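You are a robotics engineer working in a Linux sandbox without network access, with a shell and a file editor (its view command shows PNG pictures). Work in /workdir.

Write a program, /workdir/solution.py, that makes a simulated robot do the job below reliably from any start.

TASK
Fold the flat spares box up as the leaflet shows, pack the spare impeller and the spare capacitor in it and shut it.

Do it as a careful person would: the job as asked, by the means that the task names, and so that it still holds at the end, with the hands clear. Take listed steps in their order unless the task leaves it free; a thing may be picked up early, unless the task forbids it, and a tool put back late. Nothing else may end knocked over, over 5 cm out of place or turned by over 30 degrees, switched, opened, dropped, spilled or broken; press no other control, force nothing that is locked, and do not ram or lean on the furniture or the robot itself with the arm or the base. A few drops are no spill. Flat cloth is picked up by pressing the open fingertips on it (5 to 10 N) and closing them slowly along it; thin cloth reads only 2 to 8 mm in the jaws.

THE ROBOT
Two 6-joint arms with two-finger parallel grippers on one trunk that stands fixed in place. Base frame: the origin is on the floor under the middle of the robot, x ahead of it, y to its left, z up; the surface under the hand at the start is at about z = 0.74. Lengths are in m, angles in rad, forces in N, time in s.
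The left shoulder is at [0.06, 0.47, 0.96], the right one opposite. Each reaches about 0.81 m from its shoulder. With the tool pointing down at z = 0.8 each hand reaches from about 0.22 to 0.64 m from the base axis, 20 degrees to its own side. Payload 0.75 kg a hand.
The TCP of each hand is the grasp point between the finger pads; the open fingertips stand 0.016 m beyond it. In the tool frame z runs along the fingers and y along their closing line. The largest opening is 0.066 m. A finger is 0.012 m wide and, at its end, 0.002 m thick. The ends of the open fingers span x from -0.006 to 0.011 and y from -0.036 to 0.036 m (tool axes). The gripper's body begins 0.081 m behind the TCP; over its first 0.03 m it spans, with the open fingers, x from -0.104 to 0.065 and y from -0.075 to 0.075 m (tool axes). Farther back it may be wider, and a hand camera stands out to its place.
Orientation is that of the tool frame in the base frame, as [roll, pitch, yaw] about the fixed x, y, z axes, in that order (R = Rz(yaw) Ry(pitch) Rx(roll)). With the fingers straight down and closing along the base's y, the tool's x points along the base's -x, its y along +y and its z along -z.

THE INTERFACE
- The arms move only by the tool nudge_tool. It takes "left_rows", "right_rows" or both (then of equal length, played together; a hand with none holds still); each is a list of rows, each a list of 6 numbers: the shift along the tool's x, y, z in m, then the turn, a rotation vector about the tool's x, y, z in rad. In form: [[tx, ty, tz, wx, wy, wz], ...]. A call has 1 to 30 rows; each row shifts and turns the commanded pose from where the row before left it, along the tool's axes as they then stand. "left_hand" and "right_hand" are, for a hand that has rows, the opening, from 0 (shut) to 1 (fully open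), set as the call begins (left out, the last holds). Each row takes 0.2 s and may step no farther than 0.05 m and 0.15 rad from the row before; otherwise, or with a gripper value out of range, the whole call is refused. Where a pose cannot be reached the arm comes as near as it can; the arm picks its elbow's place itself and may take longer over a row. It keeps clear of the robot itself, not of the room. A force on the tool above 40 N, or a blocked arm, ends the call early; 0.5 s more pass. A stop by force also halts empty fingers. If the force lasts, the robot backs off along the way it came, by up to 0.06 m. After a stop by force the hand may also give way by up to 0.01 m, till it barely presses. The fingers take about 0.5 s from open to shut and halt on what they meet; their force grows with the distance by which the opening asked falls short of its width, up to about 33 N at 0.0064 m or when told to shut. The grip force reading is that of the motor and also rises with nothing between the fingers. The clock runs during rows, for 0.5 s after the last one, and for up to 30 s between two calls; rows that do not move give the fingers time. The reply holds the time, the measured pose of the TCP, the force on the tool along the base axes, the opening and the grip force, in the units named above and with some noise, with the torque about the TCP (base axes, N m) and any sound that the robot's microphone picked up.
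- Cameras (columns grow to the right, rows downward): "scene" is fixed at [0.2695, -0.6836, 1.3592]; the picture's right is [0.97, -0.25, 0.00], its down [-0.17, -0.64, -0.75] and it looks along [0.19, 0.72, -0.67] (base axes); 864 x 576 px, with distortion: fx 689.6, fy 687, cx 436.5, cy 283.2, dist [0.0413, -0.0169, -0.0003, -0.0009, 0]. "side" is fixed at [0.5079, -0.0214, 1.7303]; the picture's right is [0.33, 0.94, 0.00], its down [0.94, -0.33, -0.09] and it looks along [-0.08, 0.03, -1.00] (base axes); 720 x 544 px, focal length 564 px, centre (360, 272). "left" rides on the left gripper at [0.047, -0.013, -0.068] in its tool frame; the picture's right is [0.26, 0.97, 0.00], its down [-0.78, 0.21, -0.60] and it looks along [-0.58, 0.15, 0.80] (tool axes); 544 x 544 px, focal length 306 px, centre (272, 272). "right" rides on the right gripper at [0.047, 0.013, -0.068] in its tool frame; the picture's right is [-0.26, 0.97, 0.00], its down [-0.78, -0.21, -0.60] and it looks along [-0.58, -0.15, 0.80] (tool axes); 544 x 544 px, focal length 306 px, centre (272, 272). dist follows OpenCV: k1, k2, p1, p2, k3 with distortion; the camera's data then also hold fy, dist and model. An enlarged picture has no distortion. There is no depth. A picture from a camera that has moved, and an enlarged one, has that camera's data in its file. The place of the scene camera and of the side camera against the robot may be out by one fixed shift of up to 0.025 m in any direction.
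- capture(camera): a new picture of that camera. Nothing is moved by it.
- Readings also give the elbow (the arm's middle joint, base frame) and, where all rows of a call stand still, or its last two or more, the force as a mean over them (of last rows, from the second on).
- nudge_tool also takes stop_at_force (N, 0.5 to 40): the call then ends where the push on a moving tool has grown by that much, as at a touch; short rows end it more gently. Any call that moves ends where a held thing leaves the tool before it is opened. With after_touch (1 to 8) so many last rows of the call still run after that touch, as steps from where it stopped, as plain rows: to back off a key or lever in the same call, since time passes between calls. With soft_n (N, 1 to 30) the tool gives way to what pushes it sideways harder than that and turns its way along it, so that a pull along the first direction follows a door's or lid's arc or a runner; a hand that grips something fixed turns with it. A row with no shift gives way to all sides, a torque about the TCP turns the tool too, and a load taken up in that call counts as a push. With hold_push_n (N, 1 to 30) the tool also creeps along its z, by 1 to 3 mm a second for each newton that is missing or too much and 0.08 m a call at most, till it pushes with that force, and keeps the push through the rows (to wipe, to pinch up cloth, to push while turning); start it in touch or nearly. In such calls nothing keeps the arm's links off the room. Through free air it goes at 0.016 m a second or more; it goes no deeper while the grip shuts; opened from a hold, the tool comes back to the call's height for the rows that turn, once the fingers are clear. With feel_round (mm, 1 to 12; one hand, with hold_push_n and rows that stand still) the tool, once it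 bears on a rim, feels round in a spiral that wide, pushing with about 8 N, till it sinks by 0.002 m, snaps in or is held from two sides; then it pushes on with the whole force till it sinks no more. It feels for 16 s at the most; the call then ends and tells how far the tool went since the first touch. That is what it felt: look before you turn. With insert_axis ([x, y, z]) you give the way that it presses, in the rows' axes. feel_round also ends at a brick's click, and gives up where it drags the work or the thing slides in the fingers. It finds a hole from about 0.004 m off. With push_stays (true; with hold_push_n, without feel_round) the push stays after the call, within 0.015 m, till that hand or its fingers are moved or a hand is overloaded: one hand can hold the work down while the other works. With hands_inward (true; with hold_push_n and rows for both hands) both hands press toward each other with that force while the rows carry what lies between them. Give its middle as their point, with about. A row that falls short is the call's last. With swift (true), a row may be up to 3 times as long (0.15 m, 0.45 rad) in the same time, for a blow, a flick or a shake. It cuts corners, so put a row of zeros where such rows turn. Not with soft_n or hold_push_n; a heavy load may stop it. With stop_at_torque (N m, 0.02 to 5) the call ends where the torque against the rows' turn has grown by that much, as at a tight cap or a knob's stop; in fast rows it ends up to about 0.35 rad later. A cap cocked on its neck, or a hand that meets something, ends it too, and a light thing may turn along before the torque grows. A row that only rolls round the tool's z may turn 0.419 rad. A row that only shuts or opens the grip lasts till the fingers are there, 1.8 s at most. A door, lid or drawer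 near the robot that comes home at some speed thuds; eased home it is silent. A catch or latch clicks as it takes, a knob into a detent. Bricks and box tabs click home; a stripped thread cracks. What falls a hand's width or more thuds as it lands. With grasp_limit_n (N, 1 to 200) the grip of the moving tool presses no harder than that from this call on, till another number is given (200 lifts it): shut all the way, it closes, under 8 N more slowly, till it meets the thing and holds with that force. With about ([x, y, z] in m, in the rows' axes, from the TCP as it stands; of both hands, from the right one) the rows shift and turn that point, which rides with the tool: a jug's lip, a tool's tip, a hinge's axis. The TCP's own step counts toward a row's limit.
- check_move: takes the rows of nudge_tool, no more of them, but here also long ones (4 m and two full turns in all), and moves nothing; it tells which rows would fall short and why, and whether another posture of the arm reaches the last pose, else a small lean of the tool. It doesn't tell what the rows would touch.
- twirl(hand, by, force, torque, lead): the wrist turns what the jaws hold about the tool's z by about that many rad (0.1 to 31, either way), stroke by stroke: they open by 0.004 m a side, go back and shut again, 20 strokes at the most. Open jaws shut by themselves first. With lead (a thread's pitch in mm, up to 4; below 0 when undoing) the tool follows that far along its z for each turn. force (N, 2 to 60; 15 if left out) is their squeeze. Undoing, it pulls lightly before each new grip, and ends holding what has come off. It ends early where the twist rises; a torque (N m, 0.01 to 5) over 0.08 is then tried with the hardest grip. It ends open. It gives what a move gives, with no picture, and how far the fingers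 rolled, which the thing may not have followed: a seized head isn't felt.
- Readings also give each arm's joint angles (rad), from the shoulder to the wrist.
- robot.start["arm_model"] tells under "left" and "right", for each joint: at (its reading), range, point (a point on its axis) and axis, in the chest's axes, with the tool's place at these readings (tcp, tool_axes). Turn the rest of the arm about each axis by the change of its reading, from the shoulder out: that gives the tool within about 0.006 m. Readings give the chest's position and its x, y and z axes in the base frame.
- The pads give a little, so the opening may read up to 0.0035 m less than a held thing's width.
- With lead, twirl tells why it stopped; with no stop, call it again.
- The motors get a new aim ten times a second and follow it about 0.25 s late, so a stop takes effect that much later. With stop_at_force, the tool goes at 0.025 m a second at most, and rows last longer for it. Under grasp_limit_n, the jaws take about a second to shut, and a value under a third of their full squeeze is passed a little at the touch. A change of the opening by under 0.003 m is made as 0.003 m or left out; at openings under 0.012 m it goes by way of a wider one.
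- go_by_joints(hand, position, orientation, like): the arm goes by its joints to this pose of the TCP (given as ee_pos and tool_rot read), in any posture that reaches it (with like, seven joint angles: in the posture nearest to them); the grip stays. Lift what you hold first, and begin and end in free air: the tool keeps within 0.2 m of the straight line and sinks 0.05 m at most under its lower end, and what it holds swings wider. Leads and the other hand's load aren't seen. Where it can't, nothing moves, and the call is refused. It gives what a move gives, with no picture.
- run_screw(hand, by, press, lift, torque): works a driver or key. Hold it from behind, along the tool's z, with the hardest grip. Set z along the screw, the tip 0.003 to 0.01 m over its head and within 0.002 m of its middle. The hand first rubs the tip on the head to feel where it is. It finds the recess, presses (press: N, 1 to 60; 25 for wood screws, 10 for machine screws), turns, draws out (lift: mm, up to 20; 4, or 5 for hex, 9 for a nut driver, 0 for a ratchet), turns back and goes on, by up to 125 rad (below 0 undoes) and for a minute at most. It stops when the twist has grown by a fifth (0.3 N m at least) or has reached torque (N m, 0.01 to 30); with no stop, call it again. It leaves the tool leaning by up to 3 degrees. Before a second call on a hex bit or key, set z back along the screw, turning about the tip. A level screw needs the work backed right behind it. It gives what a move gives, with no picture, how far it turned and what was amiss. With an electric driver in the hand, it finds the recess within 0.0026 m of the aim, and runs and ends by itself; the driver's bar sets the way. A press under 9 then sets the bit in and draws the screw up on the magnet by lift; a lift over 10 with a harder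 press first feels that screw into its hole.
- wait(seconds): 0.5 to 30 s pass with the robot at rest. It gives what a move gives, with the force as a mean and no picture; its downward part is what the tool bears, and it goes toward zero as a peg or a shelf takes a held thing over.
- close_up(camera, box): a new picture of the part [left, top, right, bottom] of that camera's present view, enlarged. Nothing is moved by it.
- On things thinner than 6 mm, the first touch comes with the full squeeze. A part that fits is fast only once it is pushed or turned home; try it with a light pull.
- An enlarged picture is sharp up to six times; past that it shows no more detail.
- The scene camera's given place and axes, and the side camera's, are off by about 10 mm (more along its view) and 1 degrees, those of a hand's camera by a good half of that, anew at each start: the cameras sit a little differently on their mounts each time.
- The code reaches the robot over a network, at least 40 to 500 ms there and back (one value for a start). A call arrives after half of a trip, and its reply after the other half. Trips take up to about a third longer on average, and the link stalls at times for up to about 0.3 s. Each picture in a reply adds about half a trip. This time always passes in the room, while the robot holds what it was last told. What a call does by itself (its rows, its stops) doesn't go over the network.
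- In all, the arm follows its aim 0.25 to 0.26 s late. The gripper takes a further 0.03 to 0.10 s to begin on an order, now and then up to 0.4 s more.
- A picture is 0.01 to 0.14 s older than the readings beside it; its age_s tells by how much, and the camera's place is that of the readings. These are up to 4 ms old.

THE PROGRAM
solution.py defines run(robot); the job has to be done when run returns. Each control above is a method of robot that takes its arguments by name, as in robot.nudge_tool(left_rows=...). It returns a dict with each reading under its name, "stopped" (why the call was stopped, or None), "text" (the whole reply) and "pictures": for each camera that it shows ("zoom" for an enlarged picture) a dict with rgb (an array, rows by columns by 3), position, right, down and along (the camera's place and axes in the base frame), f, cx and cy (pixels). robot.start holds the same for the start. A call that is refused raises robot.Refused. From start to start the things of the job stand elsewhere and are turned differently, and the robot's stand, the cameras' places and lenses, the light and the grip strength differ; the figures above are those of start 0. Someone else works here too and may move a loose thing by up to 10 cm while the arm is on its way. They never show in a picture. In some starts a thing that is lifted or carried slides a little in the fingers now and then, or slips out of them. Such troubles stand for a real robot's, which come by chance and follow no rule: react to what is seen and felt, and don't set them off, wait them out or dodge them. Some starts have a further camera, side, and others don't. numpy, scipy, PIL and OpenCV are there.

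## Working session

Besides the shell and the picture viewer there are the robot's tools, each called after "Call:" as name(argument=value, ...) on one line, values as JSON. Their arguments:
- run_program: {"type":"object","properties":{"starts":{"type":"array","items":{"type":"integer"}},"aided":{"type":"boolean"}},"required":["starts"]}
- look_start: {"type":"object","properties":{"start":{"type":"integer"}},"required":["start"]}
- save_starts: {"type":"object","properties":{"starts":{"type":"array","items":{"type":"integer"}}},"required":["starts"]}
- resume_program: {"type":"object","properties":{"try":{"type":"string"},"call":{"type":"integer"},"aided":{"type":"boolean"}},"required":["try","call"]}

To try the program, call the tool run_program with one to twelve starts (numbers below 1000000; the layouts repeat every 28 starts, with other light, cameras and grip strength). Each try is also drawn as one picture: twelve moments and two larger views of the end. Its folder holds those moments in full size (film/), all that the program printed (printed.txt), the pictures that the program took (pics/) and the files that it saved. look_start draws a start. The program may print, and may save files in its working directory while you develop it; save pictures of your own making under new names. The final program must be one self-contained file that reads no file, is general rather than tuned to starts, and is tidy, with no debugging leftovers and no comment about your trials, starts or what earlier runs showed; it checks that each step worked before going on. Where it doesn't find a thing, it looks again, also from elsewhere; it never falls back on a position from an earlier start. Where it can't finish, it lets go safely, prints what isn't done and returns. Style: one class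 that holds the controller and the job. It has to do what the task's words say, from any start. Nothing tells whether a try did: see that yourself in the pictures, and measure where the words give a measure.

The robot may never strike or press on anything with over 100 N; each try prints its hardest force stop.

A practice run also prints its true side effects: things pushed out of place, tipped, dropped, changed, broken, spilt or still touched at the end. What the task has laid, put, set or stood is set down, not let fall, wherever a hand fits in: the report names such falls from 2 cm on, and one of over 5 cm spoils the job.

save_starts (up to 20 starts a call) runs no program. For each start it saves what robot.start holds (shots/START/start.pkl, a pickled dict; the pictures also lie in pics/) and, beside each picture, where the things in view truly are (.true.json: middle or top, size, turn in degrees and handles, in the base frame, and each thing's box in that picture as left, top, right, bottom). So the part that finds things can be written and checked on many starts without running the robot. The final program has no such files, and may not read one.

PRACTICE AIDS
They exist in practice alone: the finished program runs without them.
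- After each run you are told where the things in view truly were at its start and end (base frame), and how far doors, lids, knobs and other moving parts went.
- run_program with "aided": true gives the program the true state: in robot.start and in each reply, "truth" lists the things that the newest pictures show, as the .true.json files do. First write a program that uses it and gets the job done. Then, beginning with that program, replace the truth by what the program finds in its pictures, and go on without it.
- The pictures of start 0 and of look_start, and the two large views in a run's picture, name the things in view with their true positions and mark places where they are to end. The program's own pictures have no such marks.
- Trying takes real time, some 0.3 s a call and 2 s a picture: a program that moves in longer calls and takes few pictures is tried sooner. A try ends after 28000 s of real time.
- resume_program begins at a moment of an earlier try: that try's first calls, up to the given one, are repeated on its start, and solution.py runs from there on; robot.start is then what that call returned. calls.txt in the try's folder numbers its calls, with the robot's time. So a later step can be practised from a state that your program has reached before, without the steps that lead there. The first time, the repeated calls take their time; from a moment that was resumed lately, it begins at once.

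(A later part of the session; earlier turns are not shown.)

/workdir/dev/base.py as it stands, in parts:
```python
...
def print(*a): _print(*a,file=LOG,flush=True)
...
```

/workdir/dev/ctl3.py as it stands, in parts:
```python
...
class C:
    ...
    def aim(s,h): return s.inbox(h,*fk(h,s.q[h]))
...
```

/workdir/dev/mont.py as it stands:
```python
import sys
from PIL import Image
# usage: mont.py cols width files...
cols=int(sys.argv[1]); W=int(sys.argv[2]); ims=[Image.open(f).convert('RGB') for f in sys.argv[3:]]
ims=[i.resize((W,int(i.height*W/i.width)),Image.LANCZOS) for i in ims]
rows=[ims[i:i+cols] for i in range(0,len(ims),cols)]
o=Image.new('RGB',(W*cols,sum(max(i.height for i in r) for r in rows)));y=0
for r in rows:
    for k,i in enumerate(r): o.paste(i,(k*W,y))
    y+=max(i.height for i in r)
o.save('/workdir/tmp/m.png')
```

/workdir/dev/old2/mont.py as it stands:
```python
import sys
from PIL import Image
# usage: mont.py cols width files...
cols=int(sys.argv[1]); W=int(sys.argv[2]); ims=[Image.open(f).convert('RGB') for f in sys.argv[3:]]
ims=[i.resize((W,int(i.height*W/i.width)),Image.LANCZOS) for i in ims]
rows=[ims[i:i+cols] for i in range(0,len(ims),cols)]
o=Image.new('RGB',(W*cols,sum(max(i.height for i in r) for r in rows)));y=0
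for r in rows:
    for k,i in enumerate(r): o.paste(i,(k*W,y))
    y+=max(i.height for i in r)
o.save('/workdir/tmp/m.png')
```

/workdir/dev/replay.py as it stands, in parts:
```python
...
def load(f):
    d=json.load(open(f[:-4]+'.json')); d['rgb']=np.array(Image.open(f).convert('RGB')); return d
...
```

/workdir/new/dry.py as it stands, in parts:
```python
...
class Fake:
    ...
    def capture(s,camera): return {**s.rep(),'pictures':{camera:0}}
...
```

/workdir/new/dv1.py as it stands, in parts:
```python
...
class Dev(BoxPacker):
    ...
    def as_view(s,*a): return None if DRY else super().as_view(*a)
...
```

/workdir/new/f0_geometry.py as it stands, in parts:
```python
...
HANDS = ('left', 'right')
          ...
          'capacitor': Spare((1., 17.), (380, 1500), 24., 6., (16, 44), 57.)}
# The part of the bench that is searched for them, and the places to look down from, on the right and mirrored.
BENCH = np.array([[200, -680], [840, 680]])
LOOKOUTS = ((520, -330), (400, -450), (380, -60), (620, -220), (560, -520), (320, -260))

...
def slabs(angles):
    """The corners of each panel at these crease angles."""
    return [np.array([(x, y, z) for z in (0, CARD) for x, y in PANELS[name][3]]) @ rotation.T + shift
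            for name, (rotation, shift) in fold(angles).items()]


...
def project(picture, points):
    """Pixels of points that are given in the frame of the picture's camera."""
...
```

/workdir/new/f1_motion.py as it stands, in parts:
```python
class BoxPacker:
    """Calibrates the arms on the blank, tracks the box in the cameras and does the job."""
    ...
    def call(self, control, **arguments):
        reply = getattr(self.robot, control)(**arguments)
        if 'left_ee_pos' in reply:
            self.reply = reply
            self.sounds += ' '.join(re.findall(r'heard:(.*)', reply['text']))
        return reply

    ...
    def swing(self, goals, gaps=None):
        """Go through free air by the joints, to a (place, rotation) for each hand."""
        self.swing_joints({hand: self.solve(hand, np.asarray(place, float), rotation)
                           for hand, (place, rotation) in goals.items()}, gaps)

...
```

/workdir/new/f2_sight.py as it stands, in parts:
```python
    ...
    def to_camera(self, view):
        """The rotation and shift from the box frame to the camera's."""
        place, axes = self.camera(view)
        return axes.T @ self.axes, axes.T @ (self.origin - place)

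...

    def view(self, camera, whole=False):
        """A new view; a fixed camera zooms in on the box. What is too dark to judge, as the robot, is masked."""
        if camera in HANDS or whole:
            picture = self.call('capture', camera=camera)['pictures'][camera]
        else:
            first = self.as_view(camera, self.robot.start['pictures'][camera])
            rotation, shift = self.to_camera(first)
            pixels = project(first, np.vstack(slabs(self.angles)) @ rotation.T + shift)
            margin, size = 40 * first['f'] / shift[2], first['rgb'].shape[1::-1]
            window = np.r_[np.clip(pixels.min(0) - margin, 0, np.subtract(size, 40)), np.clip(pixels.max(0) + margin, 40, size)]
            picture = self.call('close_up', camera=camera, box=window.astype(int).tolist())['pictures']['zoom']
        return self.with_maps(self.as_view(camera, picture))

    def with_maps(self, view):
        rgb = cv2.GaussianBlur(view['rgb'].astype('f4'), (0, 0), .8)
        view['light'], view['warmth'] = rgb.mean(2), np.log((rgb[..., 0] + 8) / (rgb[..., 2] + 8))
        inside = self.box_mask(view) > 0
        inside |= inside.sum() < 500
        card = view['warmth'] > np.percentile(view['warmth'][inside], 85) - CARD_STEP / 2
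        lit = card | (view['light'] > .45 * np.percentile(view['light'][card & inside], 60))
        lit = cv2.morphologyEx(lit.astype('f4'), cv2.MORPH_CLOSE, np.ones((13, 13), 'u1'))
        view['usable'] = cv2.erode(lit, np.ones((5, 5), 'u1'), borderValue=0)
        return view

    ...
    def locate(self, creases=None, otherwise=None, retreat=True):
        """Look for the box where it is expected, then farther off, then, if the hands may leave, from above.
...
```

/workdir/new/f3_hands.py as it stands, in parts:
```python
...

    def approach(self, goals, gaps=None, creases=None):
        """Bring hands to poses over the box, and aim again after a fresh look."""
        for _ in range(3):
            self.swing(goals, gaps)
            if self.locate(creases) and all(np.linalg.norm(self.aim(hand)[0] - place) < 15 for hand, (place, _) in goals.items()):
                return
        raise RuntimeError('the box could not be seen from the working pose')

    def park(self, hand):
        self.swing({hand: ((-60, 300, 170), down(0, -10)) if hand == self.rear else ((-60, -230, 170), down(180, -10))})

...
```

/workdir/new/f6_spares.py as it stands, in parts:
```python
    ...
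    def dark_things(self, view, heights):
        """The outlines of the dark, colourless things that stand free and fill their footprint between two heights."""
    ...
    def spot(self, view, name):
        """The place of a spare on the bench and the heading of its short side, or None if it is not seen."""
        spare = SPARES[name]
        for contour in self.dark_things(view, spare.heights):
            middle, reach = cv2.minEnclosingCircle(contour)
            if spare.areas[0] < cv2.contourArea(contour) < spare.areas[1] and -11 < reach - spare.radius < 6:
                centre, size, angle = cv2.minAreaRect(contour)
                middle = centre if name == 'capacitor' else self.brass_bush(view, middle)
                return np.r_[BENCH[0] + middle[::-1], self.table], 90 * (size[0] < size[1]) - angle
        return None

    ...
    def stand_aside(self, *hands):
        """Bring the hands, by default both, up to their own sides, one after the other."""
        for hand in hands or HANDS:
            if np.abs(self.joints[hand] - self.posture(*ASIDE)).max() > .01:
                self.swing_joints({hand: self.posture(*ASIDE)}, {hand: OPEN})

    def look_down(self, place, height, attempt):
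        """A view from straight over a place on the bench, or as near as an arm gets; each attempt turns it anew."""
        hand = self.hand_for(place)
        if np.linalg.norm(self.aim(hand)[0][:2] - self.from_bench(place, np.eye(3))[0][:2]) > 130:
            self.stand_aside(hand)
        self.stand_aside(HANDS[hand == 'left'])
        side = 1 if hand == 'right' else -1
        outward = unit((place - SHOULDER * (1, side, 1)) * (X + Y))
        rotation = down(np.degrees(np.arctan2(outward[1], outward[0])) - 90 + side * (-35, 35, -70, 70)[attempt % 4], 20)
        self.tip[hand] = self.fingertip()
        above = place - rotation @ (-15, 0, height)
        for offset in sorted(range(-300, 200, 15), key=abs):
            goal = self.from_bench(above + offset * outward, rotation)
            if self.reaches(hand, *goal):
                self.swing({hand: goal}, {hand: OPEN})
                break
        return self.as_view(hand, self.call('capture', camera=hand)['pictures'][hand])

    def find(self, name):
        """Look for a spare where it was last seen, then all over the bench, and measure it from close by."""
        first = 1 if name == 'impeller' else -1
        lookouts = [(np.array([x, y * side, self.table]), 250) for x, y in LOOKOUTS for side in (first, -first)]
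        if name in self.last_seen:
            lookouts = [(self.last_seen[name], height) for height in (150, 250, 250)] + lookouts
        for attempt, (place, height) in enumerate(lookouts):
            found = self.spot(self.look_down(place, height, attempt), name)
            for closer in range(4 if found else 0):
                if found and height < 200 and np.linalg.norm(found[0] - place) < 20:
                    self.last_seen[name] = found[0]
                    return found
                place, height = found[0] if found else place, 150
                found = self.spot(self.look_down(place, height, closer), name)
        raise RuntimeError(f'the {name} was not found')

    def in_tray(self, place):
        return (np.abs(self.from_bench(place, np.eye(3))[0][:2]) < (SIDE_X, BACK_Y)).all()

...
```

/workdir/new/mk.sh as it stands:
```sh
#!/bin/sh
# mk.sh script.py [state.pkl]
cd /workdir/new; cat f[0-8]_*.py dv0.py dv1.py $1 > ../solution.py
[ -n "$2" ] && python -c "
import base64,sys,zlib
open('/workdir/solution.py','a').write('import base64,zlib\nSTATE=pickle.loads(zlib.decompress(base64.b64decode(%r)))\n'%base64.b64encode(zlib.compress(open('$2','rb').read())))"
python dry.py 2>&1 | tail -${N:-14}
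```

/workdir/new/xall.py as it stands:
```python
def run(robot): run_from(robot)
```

Call:
resume_program(try="083_start43", call=81)

```text
start 43: the program ran to its end; ended at 238 s after 0 calls; force stops 0; side effects: none; picture: runs/084_start43/film.png
truly, at the start (base frame, m): flat spares box middle [0.385, -0.11, 0.741], turned 168.0 degrees; spare impeller middle [0.486, -0.492, 0.752], turned 178.0 degrees; flat spares box inside top [0.384, -0.112, 0.743], turned 168.0 degrees; spare capacitor middle [0.587, 0.236, 0.752], turned 134.0 degrees; flat spares box right front ear middle [0.288, 0.015, 0.741], turned to -0.0 degrees (shut 90.0, open 0.0); flat spares box back wall middle [0.364, -0.208, 0.741], turned to -0.0 degrees (shut 90.0, open 0.0); flat spares box right side middle [0.267, -0.085, 0.741], turned to -0.0 degrees (shut 90.0, open 0.0); flat spares box lid middle [0.344, -0.301, 0.741], turned to -0.0 degrees (shut 90.0, open 0.0); flat spares box front wall middle [0.405, -0.012, 0.741], turned to -0.0 degrees (shut 90.0, open 0.0); flat spares box wall top middle [0.411, 0.014, 0.741], turned to -0.0 degrees (shut 90.0, open 0.0); flat spares box inner wall middle [0.416, 0.04, 0.741], turned to 0.0 degrees (shut 90.0, open 0.0); flat spares box right back ear middle [0.247, -0.183, 0.741], turned to 0.0 degrees (shut 90.0, open 0.0); flat spares box right lid wing middle [0.236, -0.281, 0.741], turned to 0.0 degrees (shut 90.0, open 0.0); flat spares box left back ear middle [0.481, -0.232, 0.741], turned to 0.0 degrees (shut 90.0, open 0.0); flat spares box left lid wing middle [0.451, -0.327, 0.741], turned to 0.0 degrees (shut 90.0, open 0.0); flat spares box lid flap middle [0.325, -0.39, 0.741], turned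 to 0.0 degrees (shut 90.0, open 0.0)
truly, at the end (base frame, m): flat spares box middle [0.385, -0.11, 0.741], turned 168.0 degrees; spare impeller middle [0.486, -0.492, 0.752], turned 178.0 degrees; flat spares box inside top [0.384, -0.112, 0.743], turned 168.0 degrees; spare capacitor middle [0.587, 0.236, 0.752], turned 134.0 degrees; flat spares box right side middle [0.267, -0.085, 0.741], turned to -0.0 degrees (shut 90.0, open 0.0); flat spares box right front ear middle [0.288, 0.015, 0.741], turned to -0.0 degrees (shut 90.0, open 0.0); flat spares box right back ear middle [0.247, -0.183, 0.741], turned to 0.0 degrees (shut 90.0, open 0.0); flat spares box front wall middle [0.405, -0.012, 0.741], turned to -0.0 degrees (shut 90.0, open 0.0); flat spares box back wall middle [0.364, -0.208, 0.741], turned to -0.0 degrees (shut 90.0, open 0.0); flat spares box wall top middle [0.411, 0.014, 0.741], turned to -0.0 degrees (shut 90.0, open 0.0); flat spares box right lid wing middle [0.236, -0.281, 0.741], turned to 0.0 degrees (shut 90.0, open 0.0); flat spares box inner wall middle [0.416, 0.04, 0.741], turned to 0.0 degrees (shut 90.0, open 0.0); flat spares box lid middle [0.344, -0.301, 0.741], turned to -0.0 degrees (shut 90.0, open 0.0); flat spares box left side middle [0.502, -0.135, 0.741], turned to 0.0 degrees (shut 90.0, open 0.0); flat spares box left front ear middle [0.523, -0.035, 0.741], turned to -0.0 degrees (shut 90.0, open 0.0); flat spares box left back ear middle [0.481, -0.232, 0.741], turned to 0.0 degrees (shut 90.0, open 0.0)
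truly, parts that move: flat spares box right front ear turns from 90 (shut) to 0 (open) degrees: -0 at the start, -0 to -0 on the way, -0 at the end; flat spares box back wall turns from 90 (shut) to 0 (open) degrees: -0 at the start, -0 to -0 on the way, -0 at the end; flat spares box right side turns from 90 (shut) to 0 (open) degrees: -0 at the start, -0 to -0 on the way, -0 at the end; flat spares box lid turns from 90 (shut) to 0 (open) degrees: -0 at the start, -0 to -0 on the way, -0 at the end; flat spares box front wall turns from 90 (shut) to 0 (open) degrees: -0 at the start, -0 to -0 on the way, -0 at the end; flat spares box wall top turns from 90 (shut) to 0 (open) degrees: -0 at the start, -0 to -0 on the way, -0 at the end; flat spares box inner wall turns from 90 (shut) to 0 (open) degrees: 0 at the start, 0 to 0 on the way, 0 at the end; flat spares box right back ear turns from 90 (shut) to 0 (open) degrees: 0 at the start, 0 to 0 on the way, 0 at the end
None
clock: 237.8
left_ee_pos: [0.3264, 0.3428, 0.9714]
left_tool_rot: [3.138, -0.005, 3.141]
left_force: [2.0, -0.8, -1.4]
left_torque: [-0.01, 0.04, 0.02]
left_finger_gap: 0.066
left_finger_force: 0.1
left_joint angles: [0.445, -0.157, 0.0, 2.049, 0.0, 1.257, 0.445]
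left_elbow: [0.0709, 0.465, 1.2659]
right_ee_pos: [0.2123, -0.0663, 0.8385]
right_tool_rot: [3.117, 0.016, -2.239]
right_force: [-3.3, -9.0, 1.8]
right_torque: [0.22, 0.0, -0.07]
right_finger_gap: 0.05
right_finger_force: 0.1
right_joint angles: [1.201, 0.431, 0.0, 1.74, 0.023, 0.949, 0.283]
right_elbow: [0.1249, -0.303, 1.208]
right hand out of reach, approached as far as the arm can: row 26 (row 26: the arm would meet the robot's body; short by 0.003 m and 0.087 rad)
right joints allow a turn about the tool's z of: [2.793, -3.316]
chest position: [-0.0, 0.0001, 0.96]
chest axes: [[1.0, 0.0, 0.0], [0.0, 1.0, 0.0], [0.0, 0.0, 1.0]]
```

```bash
cd /workdir; ls runs/083_start43/pics | grep png | tail -12 | tr '\n' ' '; python dev/mont.py 4 400 $(ls runs/083_start43/pics/*.png | tail -4); ls dev tmp | head -120 | tr '\n' ' '
```

```text
056_right.png 061_zoom.png 062_zoom.png 066_right.png 072_left.png 076_right.png 080_left.png 085_right.png 090_left.png 094_right.png 099_right.png 104_right.png dev: base.py ctl2.py ctl3.py dry.py e16.py e17.py e18.py e19.py e20.py e21.py e22.py e23.py e24.py e25.py e26.py e27.py e28.py e29.py fing.py id2.py jd2.py kin.py last.sh lib.py mk.sh model.py mont.py off.py old old2 ops.py pa.py pb.py replay.py replay2.py sk.py summ.py t1.py tv.py vis.py  tmp: a.png a.py c1.py c2.py c3.py c4.py cal.pkl cal_fit.pkl id.pkl lay.py log.txt m.png m2.png new_bak_074 spot.py spot2.py spot3.py spot4.py state_ears.pkl state_front.pkl state_inner.pkl state_placed.pkl state_sides.pkl t1.py t2.py v1.py v2.py v3.py 
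```

View /workdir/tmp/m.png

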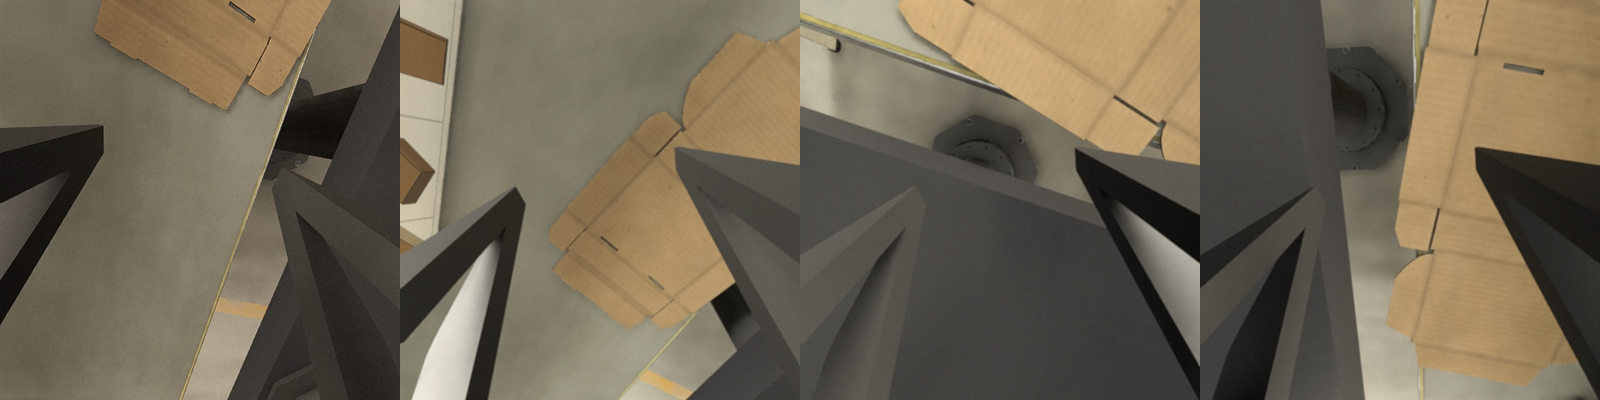

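```bash
cd /workdir; P=runs/083_start29/pics; python dev/mont.py 4 420 $P/465_left.png $P/466_right.png $P/467_zoom.png $P/468_zoom.png $P/470_left.png $P/471_right.png $P/472_zoom.png $P/473_zoom.png $P/480_left.png $P/481_right.png $P/482_scene.png $P/483_side.png; ls shots | tr '\n' ' '; cat new/dv0.py new/dv1.py
```

```text
0 1 10 11 12 13 14 15 16 17 18 19 2 3 4 5 6 7 8 9 # ---------------------------------------------------------------- development overlay
import pickle,copy,sys
from PIL import Image
QLO=np.array([-3.054,-1.815,0.035,-3.054,-1.833,-3.054]); QHI=np.array([3.054,1.222,3.107,3.054,2.199,3.054])
BOXES={'rail':(-28,22,-75,75,-108,-78),'motor':(-45,25,-40,40,-150,-90),'brk':(-105,-30,-23,23,-140,-81),'cam':(25,64,-29,4,-100,-54),'wrist':(-22,22,-35,35,-220,-140)}
def _pts(b):
    lo,hi=np.array(b[::2],float),np.array(b[1::2],float); g=[np.linspace(l,u,max(2,int((u-l)/14)+1)) for l,u in zip(lo,hi)]
    G=np.stack(np.meshgrid(*g),-1).reshape(-1,3); return G[((G==lo)|(G==hi)).any(1)]
BP={k:_pts(b) for k,b in BOXES.items()}
def body(h,q,g):
    p,R=forward(h,q); w=p-R@Z*HAND; e=SHOULDER+about_z(q[0])@about_y(q[1]+CRANK)@Z*UPPER_ARM; e=MIRROR@e if h=='left' else e
    R=R@MIRROR if h=='right' else R; P={k:v@R.T+p for k,v in BP.items()}
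    F=[(xx,s*(g/2+yy),16-d) for s in (1,-1) for d in np.linspace(0,60,9) for xx in (8.3+.21*d,-1.5-.35*d) for yy in (.09*d,2.3+min(.42*d,22))]
    P['fing']=np.array(F)@R.T+p
    u=unit(e-w); a=unit(np.cross(u,Z)); b=np.cross(u,a)
    P['arm']=np.array([w+u*d+a*i+b*j for d in range(0,300,25) for i in(-22,22) for j in(-22,22)])
    return P,p,R
def sdf(P,b):
    lo,hi=np.array(b[::2]),np.array(b[1::2]); d=np.maximum(lo-P,P-hi); return (np.linalg.norm(np.maximum(d,0),axis=1)+np.minimum(d.max(1),0)).min()
def wrist_reach(q): p,R=forward('right',q); return np.linalg.norm(p-R@Z*HAND-SHOULDER)
TRUE={'front wall':'front','wall top':'top','inner wall':'inner','back wall':'back','lid':'lid','lid flap':'flap'}
for _w,_k in (('right',1),('left',-1)): TRUE.update({_w+' side':('side',_k),_w+' front ear':('front ear',_k),_w+' back ear':('back ear',_k),_w+' lid wing':('wing',_k)})
def short(n): return n if isinstance(n,str) else {'side':'side','front ear':'ear','back ear':'rear','wing':'wing'}[n[0]]+'-+'[n[1]>0]
LOG=open('log.txt','w'); DRY=False; STATE=None
def log(*a): print(*a,file=LOG,flush=True)
I=lambda v:','.join(str(int(round(e))) for e in v)
class Dev(BoxPacker):
    calls=0; quiet=False
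    def __init__(s,robot,state=None):
        super().__init__(robot); s.truth={}; s.oldA={}; s.oldP=''; s.grip={h:66 for h in HANDS}; s.first=robot.start['pictures']; s.note(robot.start)
        if state: s.__dict__.update(state); robot.start['pictures']=s.first; s.quiet=s.keep_views=False
    def note(s,r):
        for t in r.get('truth',[]) or []: s.truth[t['name'].replace('flat spares box','').strip()]=t
    def call(s,name,**kw):
        s.calls+=1; r=super().call(name,**kw); s.note(r)
        if r.get('stopped'): log('STOP',r['stopped'][:150])
        if name in('nudge_tool','wait'):
            ex=[l[:200] for l in r['text'].split('\n') if l and not l.startswith(('left_','right_','left joints','right joints','chest','clock','stops so','stopped in'))]
            if ex: log('   TEXT',ex)
        return r
    def mark(s,name):
        if DRY: return
        d={k:v for k,v in s.__dict__.items() if k not in('robot','reply')}; d['calls']=s.calls
        d['first']={c:{**p,'rgb':np.zeros((*p['rgb'].shape[:2],0),'u1')} for c,p in s.first.items()}
        pickle.dump(d,open(f'state_{name}.pkl','wb')); log('MARK',name,s.calls)
    def trueA(s):
        f=lambda n:n if isinstance(n,str) or s.front=='right' else (n[0],-n[1])
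        return {f(TRUE[k]):v['now'] for k,v in s.truth.items() if k in TRUE}
    def info(s):
        if '' not in s.truth: return ''
        t=s.truth['']; A=s.trueA(); ch={k:v for k,v in A.items() if abs(v-s.oldA.get(k,0))>1.5}; s.oldA.update(ch)
        now=f"@{I(np.array(t['centre'])*1000)} {t['yaw']:.0f} {t['tilt']} rel {I((s.axes.T@(np.array(t['centre'])*1000-s.origin))[:2])}"; old=s.oldP; s.oldP=now
        return '| '+' '.join(f'{short(k)}={v:.0f}' for k,v in ch.items())+(' '+now if now!=old else '')
    def where(s):
        f=sys._getframe(2)
        while f.f_code.co_name in('go','move','swing','swing_joints','follow','track','track_either','locate'): f=f.f_back
        return f.f_code.co_name[:11]+':'+str(f.f_lineno-f.f_code.co_firstlineno)
    def follow(s,paths,gaps,**kw):
        s.grip.update(gaps); tag=s.where()
        if DRY: s.clear({h:[q for q,_ in v] for h,v in paths.items()},tag)
        ok=super().follow(paths,gaps,**kw)
        if not DRY and not s.quiet and not tag.startswith(('find_bl','survey','approach','park','look_d','stand_a')):
            for h in paths: p=s.place(h); log(f"{tag} {h[0]} {I(p)} e{I(p-s.aim(h)[0])} F{I(s.push(h))} g{s.gap(h):.1f}/{s.reply[h+'_finger_force']:.0f}",s.info())
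        return ok
    def track(s,views,creases,reach):
        o,A=s.origin.copy(),dict(s.angles); ok=super().track(views,creases,reach); T=s.trueA()
        e=f"err {I(s.origin[:2]-np.array(s.truth['']['centre'][:2])*1000)} {(np.degrees(np.arctan2(s.axes[0,1],s.axes[1,1]))+s.truth['']['yaw']+180)%360-180:.1f}" if '' in s.truth else ''
        log('  see',s.where(),s.calls,'ok' if ok else 'FAIL',' '.join(f"{v['fitted']}/{v['tested']}" for v in views),'moved',I((s.origin-o)[:2]),e,' '.join(f'{short(k)}={s.angles.get(k,0):.0f}({T.get(k,np.nan):.0f})' for k,v in creases.items() if v>2.5 or abs(s.angles.get(k,0)-T.get(k,s.angles.get(k,0)))>4),s.info())
        if not ok or getattr(s,'keep_views',False): pickle.dump((views,o,s.axes,A,s.rig,creases,T),open(f'see{s.calls:03d}.pkl','wb'))
        return ok
    def calibrate(s,views,reach):
        ok=super().calibrate(views,reach); log('calib',ok,' '.join(f"{v['fitted']}/{v['tested']}" for v in views),I(s.origin),s.info(),'slack',round(max(np.linalg.norm(v['slack'][3:]) for v in views),1))
        if not ok: pickle.dump((views,s.origin,s.axes,{},s.rig,{},{}),open(f'see{s.calls:03d}.pkl','wb'))
        return ok
    def as_view(s,*a): return None if DRY else super().as_view(*a)
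    def locate(s,*a,**k): return True if DRY else super().locate(*a,**k)
    def gap(s,h): return {'holds':35,'let_go':35,'grip_ear_edges':40,'grip_front_wall':8,'squeeze_walls':8}.get(sys._getframe(1).f_code.co_name,2) if DRY else super().gap(h)
    def press(s,*a):
        if not DRY: super().press(*a)
    def snapshot(s,name,P=(0,-60,30),half=120,cam='scene'):
        if DRY: return
        if cam in HANDS: Image.fromarray(s.call('capture',camera=cam)['pictures'][cam]['rgb']).save(name+'.png'); return
        v=s.as_view(cam,s.first[cam]); R,t=s.to_camera(v); c=R@P+t; u=project(v,c); k=v['f']*half/c[2]; Hh,W=v['rgb'].shape[:2]
        Image.fromarray(s.call('close_up',camera=cam,box=[int(max(0,u[0]-k*1.4)),int(max(0,u[1]-k)),int(min(W,u[0]+k*1.4)),int(min(Hh,u[1]+k))])['pictures']['zoom']['rgb']).save(name+'.png')
    def clear(s,qs,tag):
        n=max(len(v) for v in qs.values()); worst={}
        def low(k,d,lim):
            if d<lim and d<worst.get(k,99): worst[k]=d
        T=fold(s.angles)
        for k in sorted({*range(0,n,2),n-1}):
            Bd={h:body(h,qs[h][k] if h in qs else s.joints[h],s.grip[h]) for h in HANDS}
            for h,g in (HANDS,HANDS[::-1]):
                _,p,R=Bd[g]
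                for a,P in Bd[h][0].items():
                    L=(P-p)@R
                    if np.linalg.norm(L,axis=1).min()<260:
                        for b,box in BOXES.items(): low(f'{h[0]}.{a}-{b}',sdf(L,box),14)
                    if h in qs:
                        low(f'{h[0]}.{a}-plate',sdf(P,(-500,165,-600,600,0,830)),14); low(f'{h[0]}.{a}-leaflet',sdf(P-np.outer(P[:,2]-740,[.35,0,0]),(615,900,-300,300,0,1000)),5)
                        if a!='fing':
                            low(f'{h[0]}.{a}-table',P[:,2].min()-740,10); Lb=(P-s.origin)@s.axes
                            if Lb[:,2].min()<280:
                                for nm,(Q,t) in T.items():
                                    if t.any(): pl=PANELS[nm][3]; low(f'{h[0]}.{a}-{nm}',sdf((Lb-t)@Q,(pl[:,0].min(),pl[:,0].max(),pl[:,1].min(),pl[:,1].max(),0,3)),8)
                        elif tag.startswith(('find','appr','park','surv')): low(f'{h[0]}.fing-table',P[:,2].min()-740,25)
                if h in qs:
                    q=qs[h][k]; low(h[0]+'.reach',606-wrist_reach(q),14); low(h[0]+'.q5',np.degrees(abs(q[4])),17); low(h[0]+'.limit',np.degrees(min((q-QLO).min(),(QHI-q).min())),5)
        if worst: log('   !!',tag,' '.join(f'{k}={v:.0f}' for k,v in sorted(worst.items(),key=lambda e:e[1])[:4]))
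    def spares(s): return ' '.join(f"{n[6:9]}@{I(np.array(t['centre'])*1000)}/{t['yaw']:.0f}/{t['tilt']}" for n,t in s.truth.items() if n.startswith('spare '))
    def spot(s,v,n):
        if DRY: return s.last_seen.get(n,DRYSPOT[n]),23.
        r=super().spot(v,n); log('  spot',s.calls,n[:3],r and (I(r[0][:2]),round(r[1])),s.spares()); return r
    def lies_at(s,slot):
        r=DRY or super().lies_at(slot); log('  lies',r,s.spares()); return r
    def withdraw(s): log('GIVE UP',repr(sys.exc_info()[1])); super().withdraw()
DRYSPOT={'impeller':np.array([534,-287,740.]),'capacitor':np.array([410,256,740.])}
def _wrap(n):
    f=getattr(BoxPacker,n)
    def g(s,*a):
        import time; t=time.process_time(); r=f(s,*a); log('DONE',n,round(s.reply['clock']),'cpu',round(time.process_time()-t)); s.mark(n); return r
    setattr(Dev,n,g)
for _n in 'find_blank make_room fold_sides fold_front_ears fold_front_wall fold_back_ears fold_wings_and_flap raise_back_wall pack_spares shut_lid'.split(): _wrap(_n)
STEPS='find_blank make_room fold_sides fold_front_ears fold_front_wall fold_back_ears fold_wings_and_flap raise_back_wall pack_spares shut_lid'.split()
def run_from(robot,first=None,last=None):
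    s=Dev(robot,STATE); i=STEPS.index(first) if first else 0; j=STEPS.index(last) if last else 99
    for k,n in enumerate(STEPS):
        if k<i or k>j: setattr(Dev,n,lambda s:None)
    s.run(); s.snapshot('end',(0,0,30),170); log(s.info(),s.spares())
```

View /workdir/tmp/m.png

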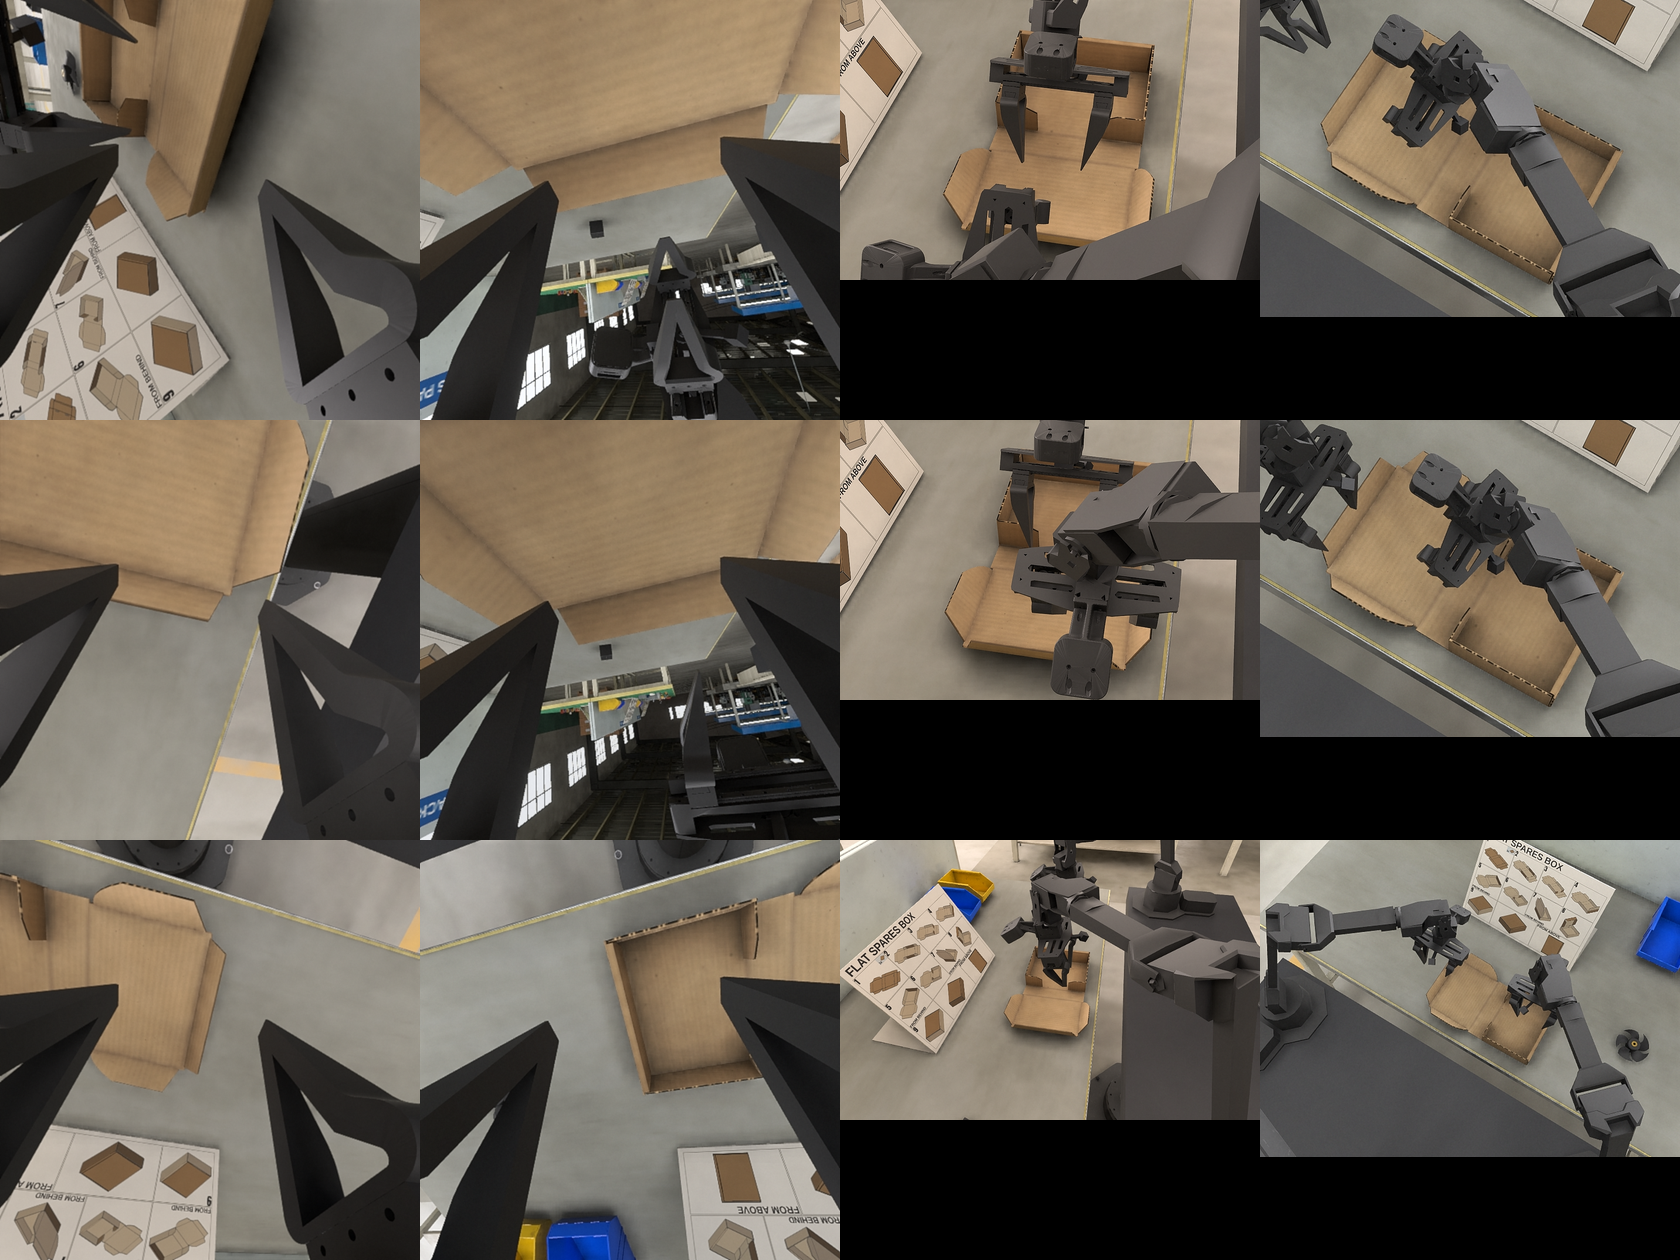

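```bash
cd /workdir; ls shots/3 shots/3/pics; cat tmp/spot4.py | head -40; python - <<'E'
import json
print(json.load(open('/workdir/shots/3/pics/000_scene.true.json')) if False else '')
import glob
print(glob.glob('/workdir/shots/3/pics/*'))
E
```

```text
shots/3:
pics
start.pkl

shots/3/pics:
000_left.json
000_left.png
000_left.true.json
000_right.json
000_right.png
000_right.true.json
000_scene.json
000_scene.png
000_scene.true.json
000_side.json
000_side.png
000_side.true.json
import glob,json,pickle,time,numpy as np,sys
from PIL import Image
src=''.join(open(f).read() for f in sorted(glob.glob('/workdir/new/f[0-8]_*.py')))
src=src.replace("                if whole.sum() <","                print('   whole',share,whole.sum(),blob.sum())\n                if whole.sum() <").replace("                    if ratio[0] <","                    print('   ratio',ratio)\n                    if ratio[0] <").replace("            if spare.areas[0] < cv2","            print('   area',cv2.contourArea(contour),reach)\n            if spare.areas[0] < cv2")
exec(src)
class R: pass
r=R(); r.start=pickle.load(open('/workdir/shots/5/start.pkl','rb')); s=BoxPacker(r)
for f in sys.argv[2:]:
    p=json.load(open(f[:-4]+'.json')); p['rgb']=np.array(Image.open(f).convert('RGB')); print(f,s.spot(s.as_view('scene',p),sys.argv[1]))

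['/workdir/shots/3/pics/000_scene.png', '/workdir/shots/3/pics/000_left.json', '/workdir/shots/3/pics/000_left.png', '/workdir/shots/3/pics/000_side.true.json', '/workdir/shots/3/pics/000_scene.json', '/workdir/shots/3/pics/000_scene.true.json', '/workdir/shots/3/pics/000_right.true.json', '/workdir/shots/3/pics/000_right.png', '/workdir/shots/3/pics/000_left.true.json', '/workdir/shots/3/pics/000_side.json', '/workdir/shots/3/pics/000_right.json', '/workdir/shots/3/pics/000_side.png']
```

```bash
cd /workdir; cat > tmp/spot5.py <<'E'
import glob,json,pickle,time,numpy as np,sys
from PIL import Image
exec(''.join(open(f).read() for f in sorted(glob.glob('/workdir/new/f[0-8]_*.py'))))
class R: pass
for n in range(20):
    r=R(); r.start=pickle.load(open(f'/workdir/shots/{n}/start.pkl','rb')); s=BoxPacker(r)
    T={}
    for f in glob.glob(f'/workdir/shots/{n}/pics/*.true.json'):
        d=json.load(open(f)); d=d if isinstance(d,list) else d.get('things',d.get('truth'))
        for t in d:
            if t['name'].startswith('spare '): T[t['name'][6:]]=np.array(t['centre'][:2])*1000
    for name,sp in SPARES.items():
        out=[]
        for cam in ('scene','side'):
            if cam not in r.start['pictures']: continue
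            v=s.as_view(cam,r.start['pictures'][cam]); seen=[]
            for c in s.dark_things(v,sp.heights):
                m,reach=cv2.minEnclosingCircle(c); p=BENCH[0]+m[::-1]; a=cv2.contourArea(c)
                if any(np.linalg.norm(p-q)<10 for q in seen): continue
                if .6*sp.areas[0]<a<1.3*sp.areas[1] and -20<reach-sp.radius<16:
                    seen.append(p); good=name in T and np.linalg.norm(p-T[name])<45
                    out.append(f"{cam}:{'OK' if good else 'false'+str(p.round())} a{a:.0f} r{reach-sp.radius:.0f}")
        print(n,name[:3],T.get(name),' | '.join(out))
E
python tmp/spot5.py
```

```text
0 imp [ 522. -322.] scene:false[498. 361.] a2006 r-13 | scene:OK a7648 r3 | side:OK a6872 r-1
0 cap [493. 332.] scene:OK a1386 r4 | scene:false[702. 138.] a428 r14 | side:OK a1022 r-1 | side:false[671.  85.] a335 r4
1 imp [ 411. -302.] scene:OK a4318 r-6 | side:false[699. 326.] a3543 r0 | side:false[ 647. -187.] a2932 r-2
1 cap [381. 312.] scene:OK a1061 r-1 | side:OK a1019 r-1
2 imp [ 573. -442.] scene:OK a4956 r-0 | side:false[554. 127.] a3896 r12 | side:false[564. 110.] a2274 r-8
2 cap [424. 295.] scene:false[ 588. -442.] a720 r9 | scene:OK a1260 r1 | scene:false[ 588. -461.] a361 r-9 | side:false[560.  96.] a1682 r9
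3 imp [ 453. -299.] scene:OK a7040 r1 | side:false[647.  69.] a2166 r-5
3 cap [546. 248.] scene:false[636. 170.] a353 r12 | side:OK a1020 r-2 | side:false[ 212. -668.] a306 r-7 | side:false[645.  43.] a913 r-1
4 imp [ 652. -211.] scene:OK a6464 r0 | side:OK a6396 r-2
4 cap [520. 293.] scene:OK a784 r-0 | scene:false[270. 270.] a1052 r16 | side:OK a1078 r-1 | side:false[703. 215.] a327 r6
5 imp [ 534. -287.] scene:false[ 538. -335.] a6774 r2 | side:false[554. 105.] a3487 r-3
5 cap [410. 456.] scene:OK a1100 r-1 | side:OK a1030 r-2 | side:false[ 386. -680.] a808 r3 | side:false[372.  22.] a542 r-2
6 imp [ 420. -425.] scene:OK a3252 r-7 | scene:false[ 332. -642.] a3466 r-3 | side:false[501.  96.] a1992 r-10 | side:false[ 505. -202.] a2931 r-8 | side:OK a3833 r-5 | side:false[ 500. -192.] a3356 r4
6 cap [519. 259.] scene:OK a1130 r-0 | scene:false[ 220. -319.] a424 r-3 | scene:false[ 427. -437.] a1831 r14 | scene:false[ 348. -644.] a1224 r14 | scene:false[ 314. -648.] a1538 r10 | scene:false[ 208. -258.] a389 r-4 | scene:false[814. 250.] a333 r3 | side:OK a990 r-2 | side:false[509.  96.] a1645 r13 | side:false[ 822. -556.] a686 r-0 | side:false[357.  29.] a450 r-4 | side:false[ 348. -116.] a455 r-8
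7 imp [ 489. -360.] scene:false[ 501. -303.] a5225 r-4 | side:false[527. 222.] a4380 r15
7 cap [451. 333.] scene:OK a1148 r-1 | scene:false[815. 260.] a748 r5 | side:OK a301 r-11
8 imp [ 520. -403.] scene:false[ 525. -450.] a7008 r2 | side:OK a7019 r0
8 cap [372. 267.] scene:false[710. -24.] a394 r6 | scene:OK a1212 r-0 | side:OK a1115 r-0
9 imp [ 461. -271.] scene:false[677. 390.] a2024 r-14 | scene:OK a7320 r6
9 cap [647. 339.] scene:false[682. 393.] a1360 r4 | side:OK a986 r-1
10 imp [ 487. -409.] scene:false[ 826. -260.] a3568 r2 | scene:OK a6747 r1 | side:false[ 791. -637.] a2913 r8 | side:OK a6700 r-2
10 cap [385. 246.] scene:false[ 668. -668.] a427 r-4
11 imp [ 508. -303.] scene:OK a7243 r2 | scene:false[ 674. -118.] a2638 r-10 | side:false[580. 293.] a3286 r6 | side:OK a6258 r-2
11 cap [515. 335.] scene:false[724. 244.] a790 r5 | scene:OK a1245 r2 | side:false[572. 281.] a1272 r7 | side:false[424. 206.] a329 r-10 | side:false[203. 195.] a572 r6
12 imp [ 400. -296.] scene:OK a4974 r-2 | side:OK a2525 r-12 | side:false[ 484. -130.] a2516 r-5 | side:OK a3331 r-4
12 cap [664. 337.] scene:OK a1083 r-1 | scene:false[ 519. -679.] a369 r-7 | scene:false[ 248. -636.] a772 r-0 | side:OK a993 r-2 | side:false[ 418. -287.] a960 r-1 | side:false[342. -63.] a432 r-7
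13 imp [ 522. -433.] scene:OK a6973 r-0 | scene:false[542. 220.] a2496 r1 | scene:false[248. 350.] a2814 r4 | side:false[514.  81.] a2010 r-13 | side:false[394.  44.] a6642 r15
13 cap [535. 262.] scene:false[371. 310.] a1424 r15 | side:OK a996 r-1 | side:false[515.  81.] a1790 r13 | side:false[ 830. -598.] a384 r-5
14 imp [ 558. -319.] scene:OK a6734 r-0 | side:OK a6288 r-1
14 cap [512. 358.] scene:OK a1044 r1 | side:OK a972 r-1 | side:false[ 226. -232.] a710 r3
15 imp [ 486. -492.] scene:false[602. 271.] a2588 r-14 | scene:OK a7200 r1 | side:false[ 657. -452.] a2039 r-12 | side:false[572. 116.] a2822 r-5
15 cap [587. 236.] scene:false[778.  60.] a400 r14 | scene:OK a1576 r3 | side:false[ 659. -454.] a1516 r14 | side:OK a1058 r-2
16 imp [ 376. -290.] scene:OK a6574 r2
16 cap [625. 237.] scene:OK a1179 r-1 | scene:false[454. 398.] a827 r3 | side:OK a994 r-1 | side:false[ 222. -656.] a1215 r8
17 imp [ 396. -276.] scene:false[587. 311.] a2480 r-14 | scene:OK a7096 r1 | side:false[743. 429.] a4204 r5 | side:OK a6693 r-1
17 cap [564. 296.] scene:false[818. -61.] a560 r1 | scene:OK a1543 r3 | side:false[710. -81.] a1040 r7
18 imp [ 452. -366.] scene:false[ 778. -433.] a2700 r10 | scene:OK a6672 r2 | scene:false[306. 590.] a2397 r0 | side:OK a5436 r-2
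18 cap [416. 372.] scene:false[ 819. -256.] a604 r8 | side:OK a1041 r-1
19 imp [ 528. -331.] scene:OK a7440 r3 | scene:false[298. 275.] a2330 r-14 | side:OK a6933 r-1 | side:false[490. -57.] a2778 r-7
19 cap [326. 219.] scene:false[299. 280.] a1544 r4 | scene:false[738.  42.] a504 r15 | scene:false[336. 653.] a1215 r10 | scene:false[ 827. -420.] a686 r-5 | side:OK a1036 r-1 | side:false[468. 222.] a756 r14
```

```bash
cd /workdir/new; cp -r /workdir/new /workdir/tmp/new_bak_083; python - <<'E'
import re
p='f6_spares.py'; s=open(p).read()
a=s.index("    def find(self, name):"); b=s.index("    def in_tray(self, place):")
s=s[:a]+'''    def bench_views(self, name):
        """Views from high over the bench, beginning where a spare was last seen, and now and then from the fixed cameras."""
        first = 1 if name == 'impeller' else -1
        places = [self.last_seen[name]] * 2 if name in self.last_seen else []
        places += [np.array([x, y * side, self.table]) for x, y in LOOKOUTS for side in (first, -first)]
        for attempt, place in enumerate(places):
            yield self.look_down(place, 250, attempt)
            if attempt % 6 == 1:
                self.stand_aside()
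                yield from (self.capture(camera) for camera in self.cameras if camera not in HANDS)

    def guesses(self, name):
        """Places where a spare may lie."""
        if name in self.last_seen:
            yield self.last_seen[name]
        for view in self.bench_views(name):
            found = self.spot(view, name)
            if found:
                yield found[0]

    def find(self, name):
        """The place and heading of a spare, measured from close over it."""
        for place in self.guesses(name):
            for attempt in range(4):
                found = self.spot(self.look_down(place, 150, attempt), name)
                if found and np.linalg.norm(found[0] - place) < 20:
                    self.last_seen[name] = found[0]
                    return found
                place = found[0] if found else place
        raise RuntimeError(f'the {name} was not found')

'''+s[b:]
s=s.replace("""        return self.as_view(hand, self.call('capture', camera=hand)['pictures'][hand])
""","""        return self.capture(hand)
""")
s=s.replace("""            if spare.areas[0] < cv2.contourArea(contour) < spare.areas[1] and -11 < reach - spare.radius < 6:
""","""            on_bench = (np.abs(BENCH[0] + middle[::-1] - BENCH.mean(0)) < np.ptp(BENCH, axis=0) / 2 - BENCH_RIM).all()
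            if on_bench and spare.areas[0] < cv2.contourArea(contour) < spare.areas[1] and -11 < reach - spare.radius < 6:
""")
open(p,'w').write(s)
p='f0_geometry.py'; s=open(p).read()
s=s.replace("""# The part of the bench that is searched for them, and the places to look down from, on the right and mirrored.
BENCH = np.array([[200, -680], [840, 680]])
""","""# The area that is searched for them, its rim, where the floor and the robot's foot may show,
# and the places to look down from, on the right and mirrored.
BENCH, BENCH_RIM = np.array([[200, -680], [840, 680]]), 55
""")
open(p,'w').write(s)
p='f2_sight.py'; s=open(p).read()
a=s.index("    def view(self, camera, whole=False):"); b=s.index("    def with_maps(self, view):")
s=s[:a]+'''    def capture(self, camera):
        return self.as_view(camera, self.call('capture', camera=camera)['pictures'][camera])

    def view(self, camera, whole=False):
        """A new view of the box; a fixed camera zooms in on it."""
        if camera in HANDS or whole:
            return self.with_maps(self.capture(camera))
        first = self.as_view(camera, self.robot.start['pictures'][camera])
        rotation, shift = self.to_camera(first)
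        pixels = project(first, np.vstack(slabs(self.angles)) @ rotation.T + shift)
        margin, size = 40 * first['f'] / shift[2], first['rgb'].shape[1::-1]
        window = np.r_[np.clip(pixels.min(0) - margin, 0, np.subtract(size, 40)), np.clip(pixels.max(0) + margin, 40, size)]
        picture = self.call('close_up', camera=camera, box=window.astype(int).tolist())['pictures']['zoom']
        return self.with_maps(self.as_view(camera, picture))

'''+s[b:]
s=s.replace('''    def with_maps(self, view):
''','''    def with_maps(self, view):
        """Add a view's brightness, its warmth and a mask against what is too dark to judge, as the robot."""
''')
open(p,'w').write(s)
p='f3_hands.py'; s=open(p).read()
a=s.index("    def approach("); b=s.index("    def park(")
s=s[:a]+'''    def approach(self, goals, gaps=None, creases=None):
        """Bring hands to poses over the box, and aim again after a fresh look, from there or else from above."""
        for attempt in range(4):
            self.swing(goals, gaps)
            self.locate(creases, retreat=attempt % 2 == 0)
            if all(np.linalg.norm(self.aim(hand)[0] - place) < 15 for hand, (place, _) in goals.items()):
                return
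        raise RuntimeError('the box would not keep its place')

'''+s[b:]
open(p,'w').write(s)
E
grep -n "if self.locate\|= self.locate\|and self.locate\|not self.locate" f*.py; ./mk.sh xall.py
```

```text
  lies True 
DONE pack_spares 699 cpu 1
   TEXT ['heard: click']
   TEXT ['heard: click']
   !! straddle_fl:19 l.brk-flap=-1 l.brk-lid=-1 l.motor-flap=0 l.motor-lid=5
   TEXT ['heard: click']
   TEXT ['heard: click']
   TEXT ['heard: click']
   !! tuck_lid_in:11 l.rail-flap=-1 l.motor-flap=-1 l.motor-lid=-0 l.cam-flap=-0
   TEXT ['heard: click']
DONE shut_lid 800 cpu 1
The box is folded, packed and shut.
 
time 807
```

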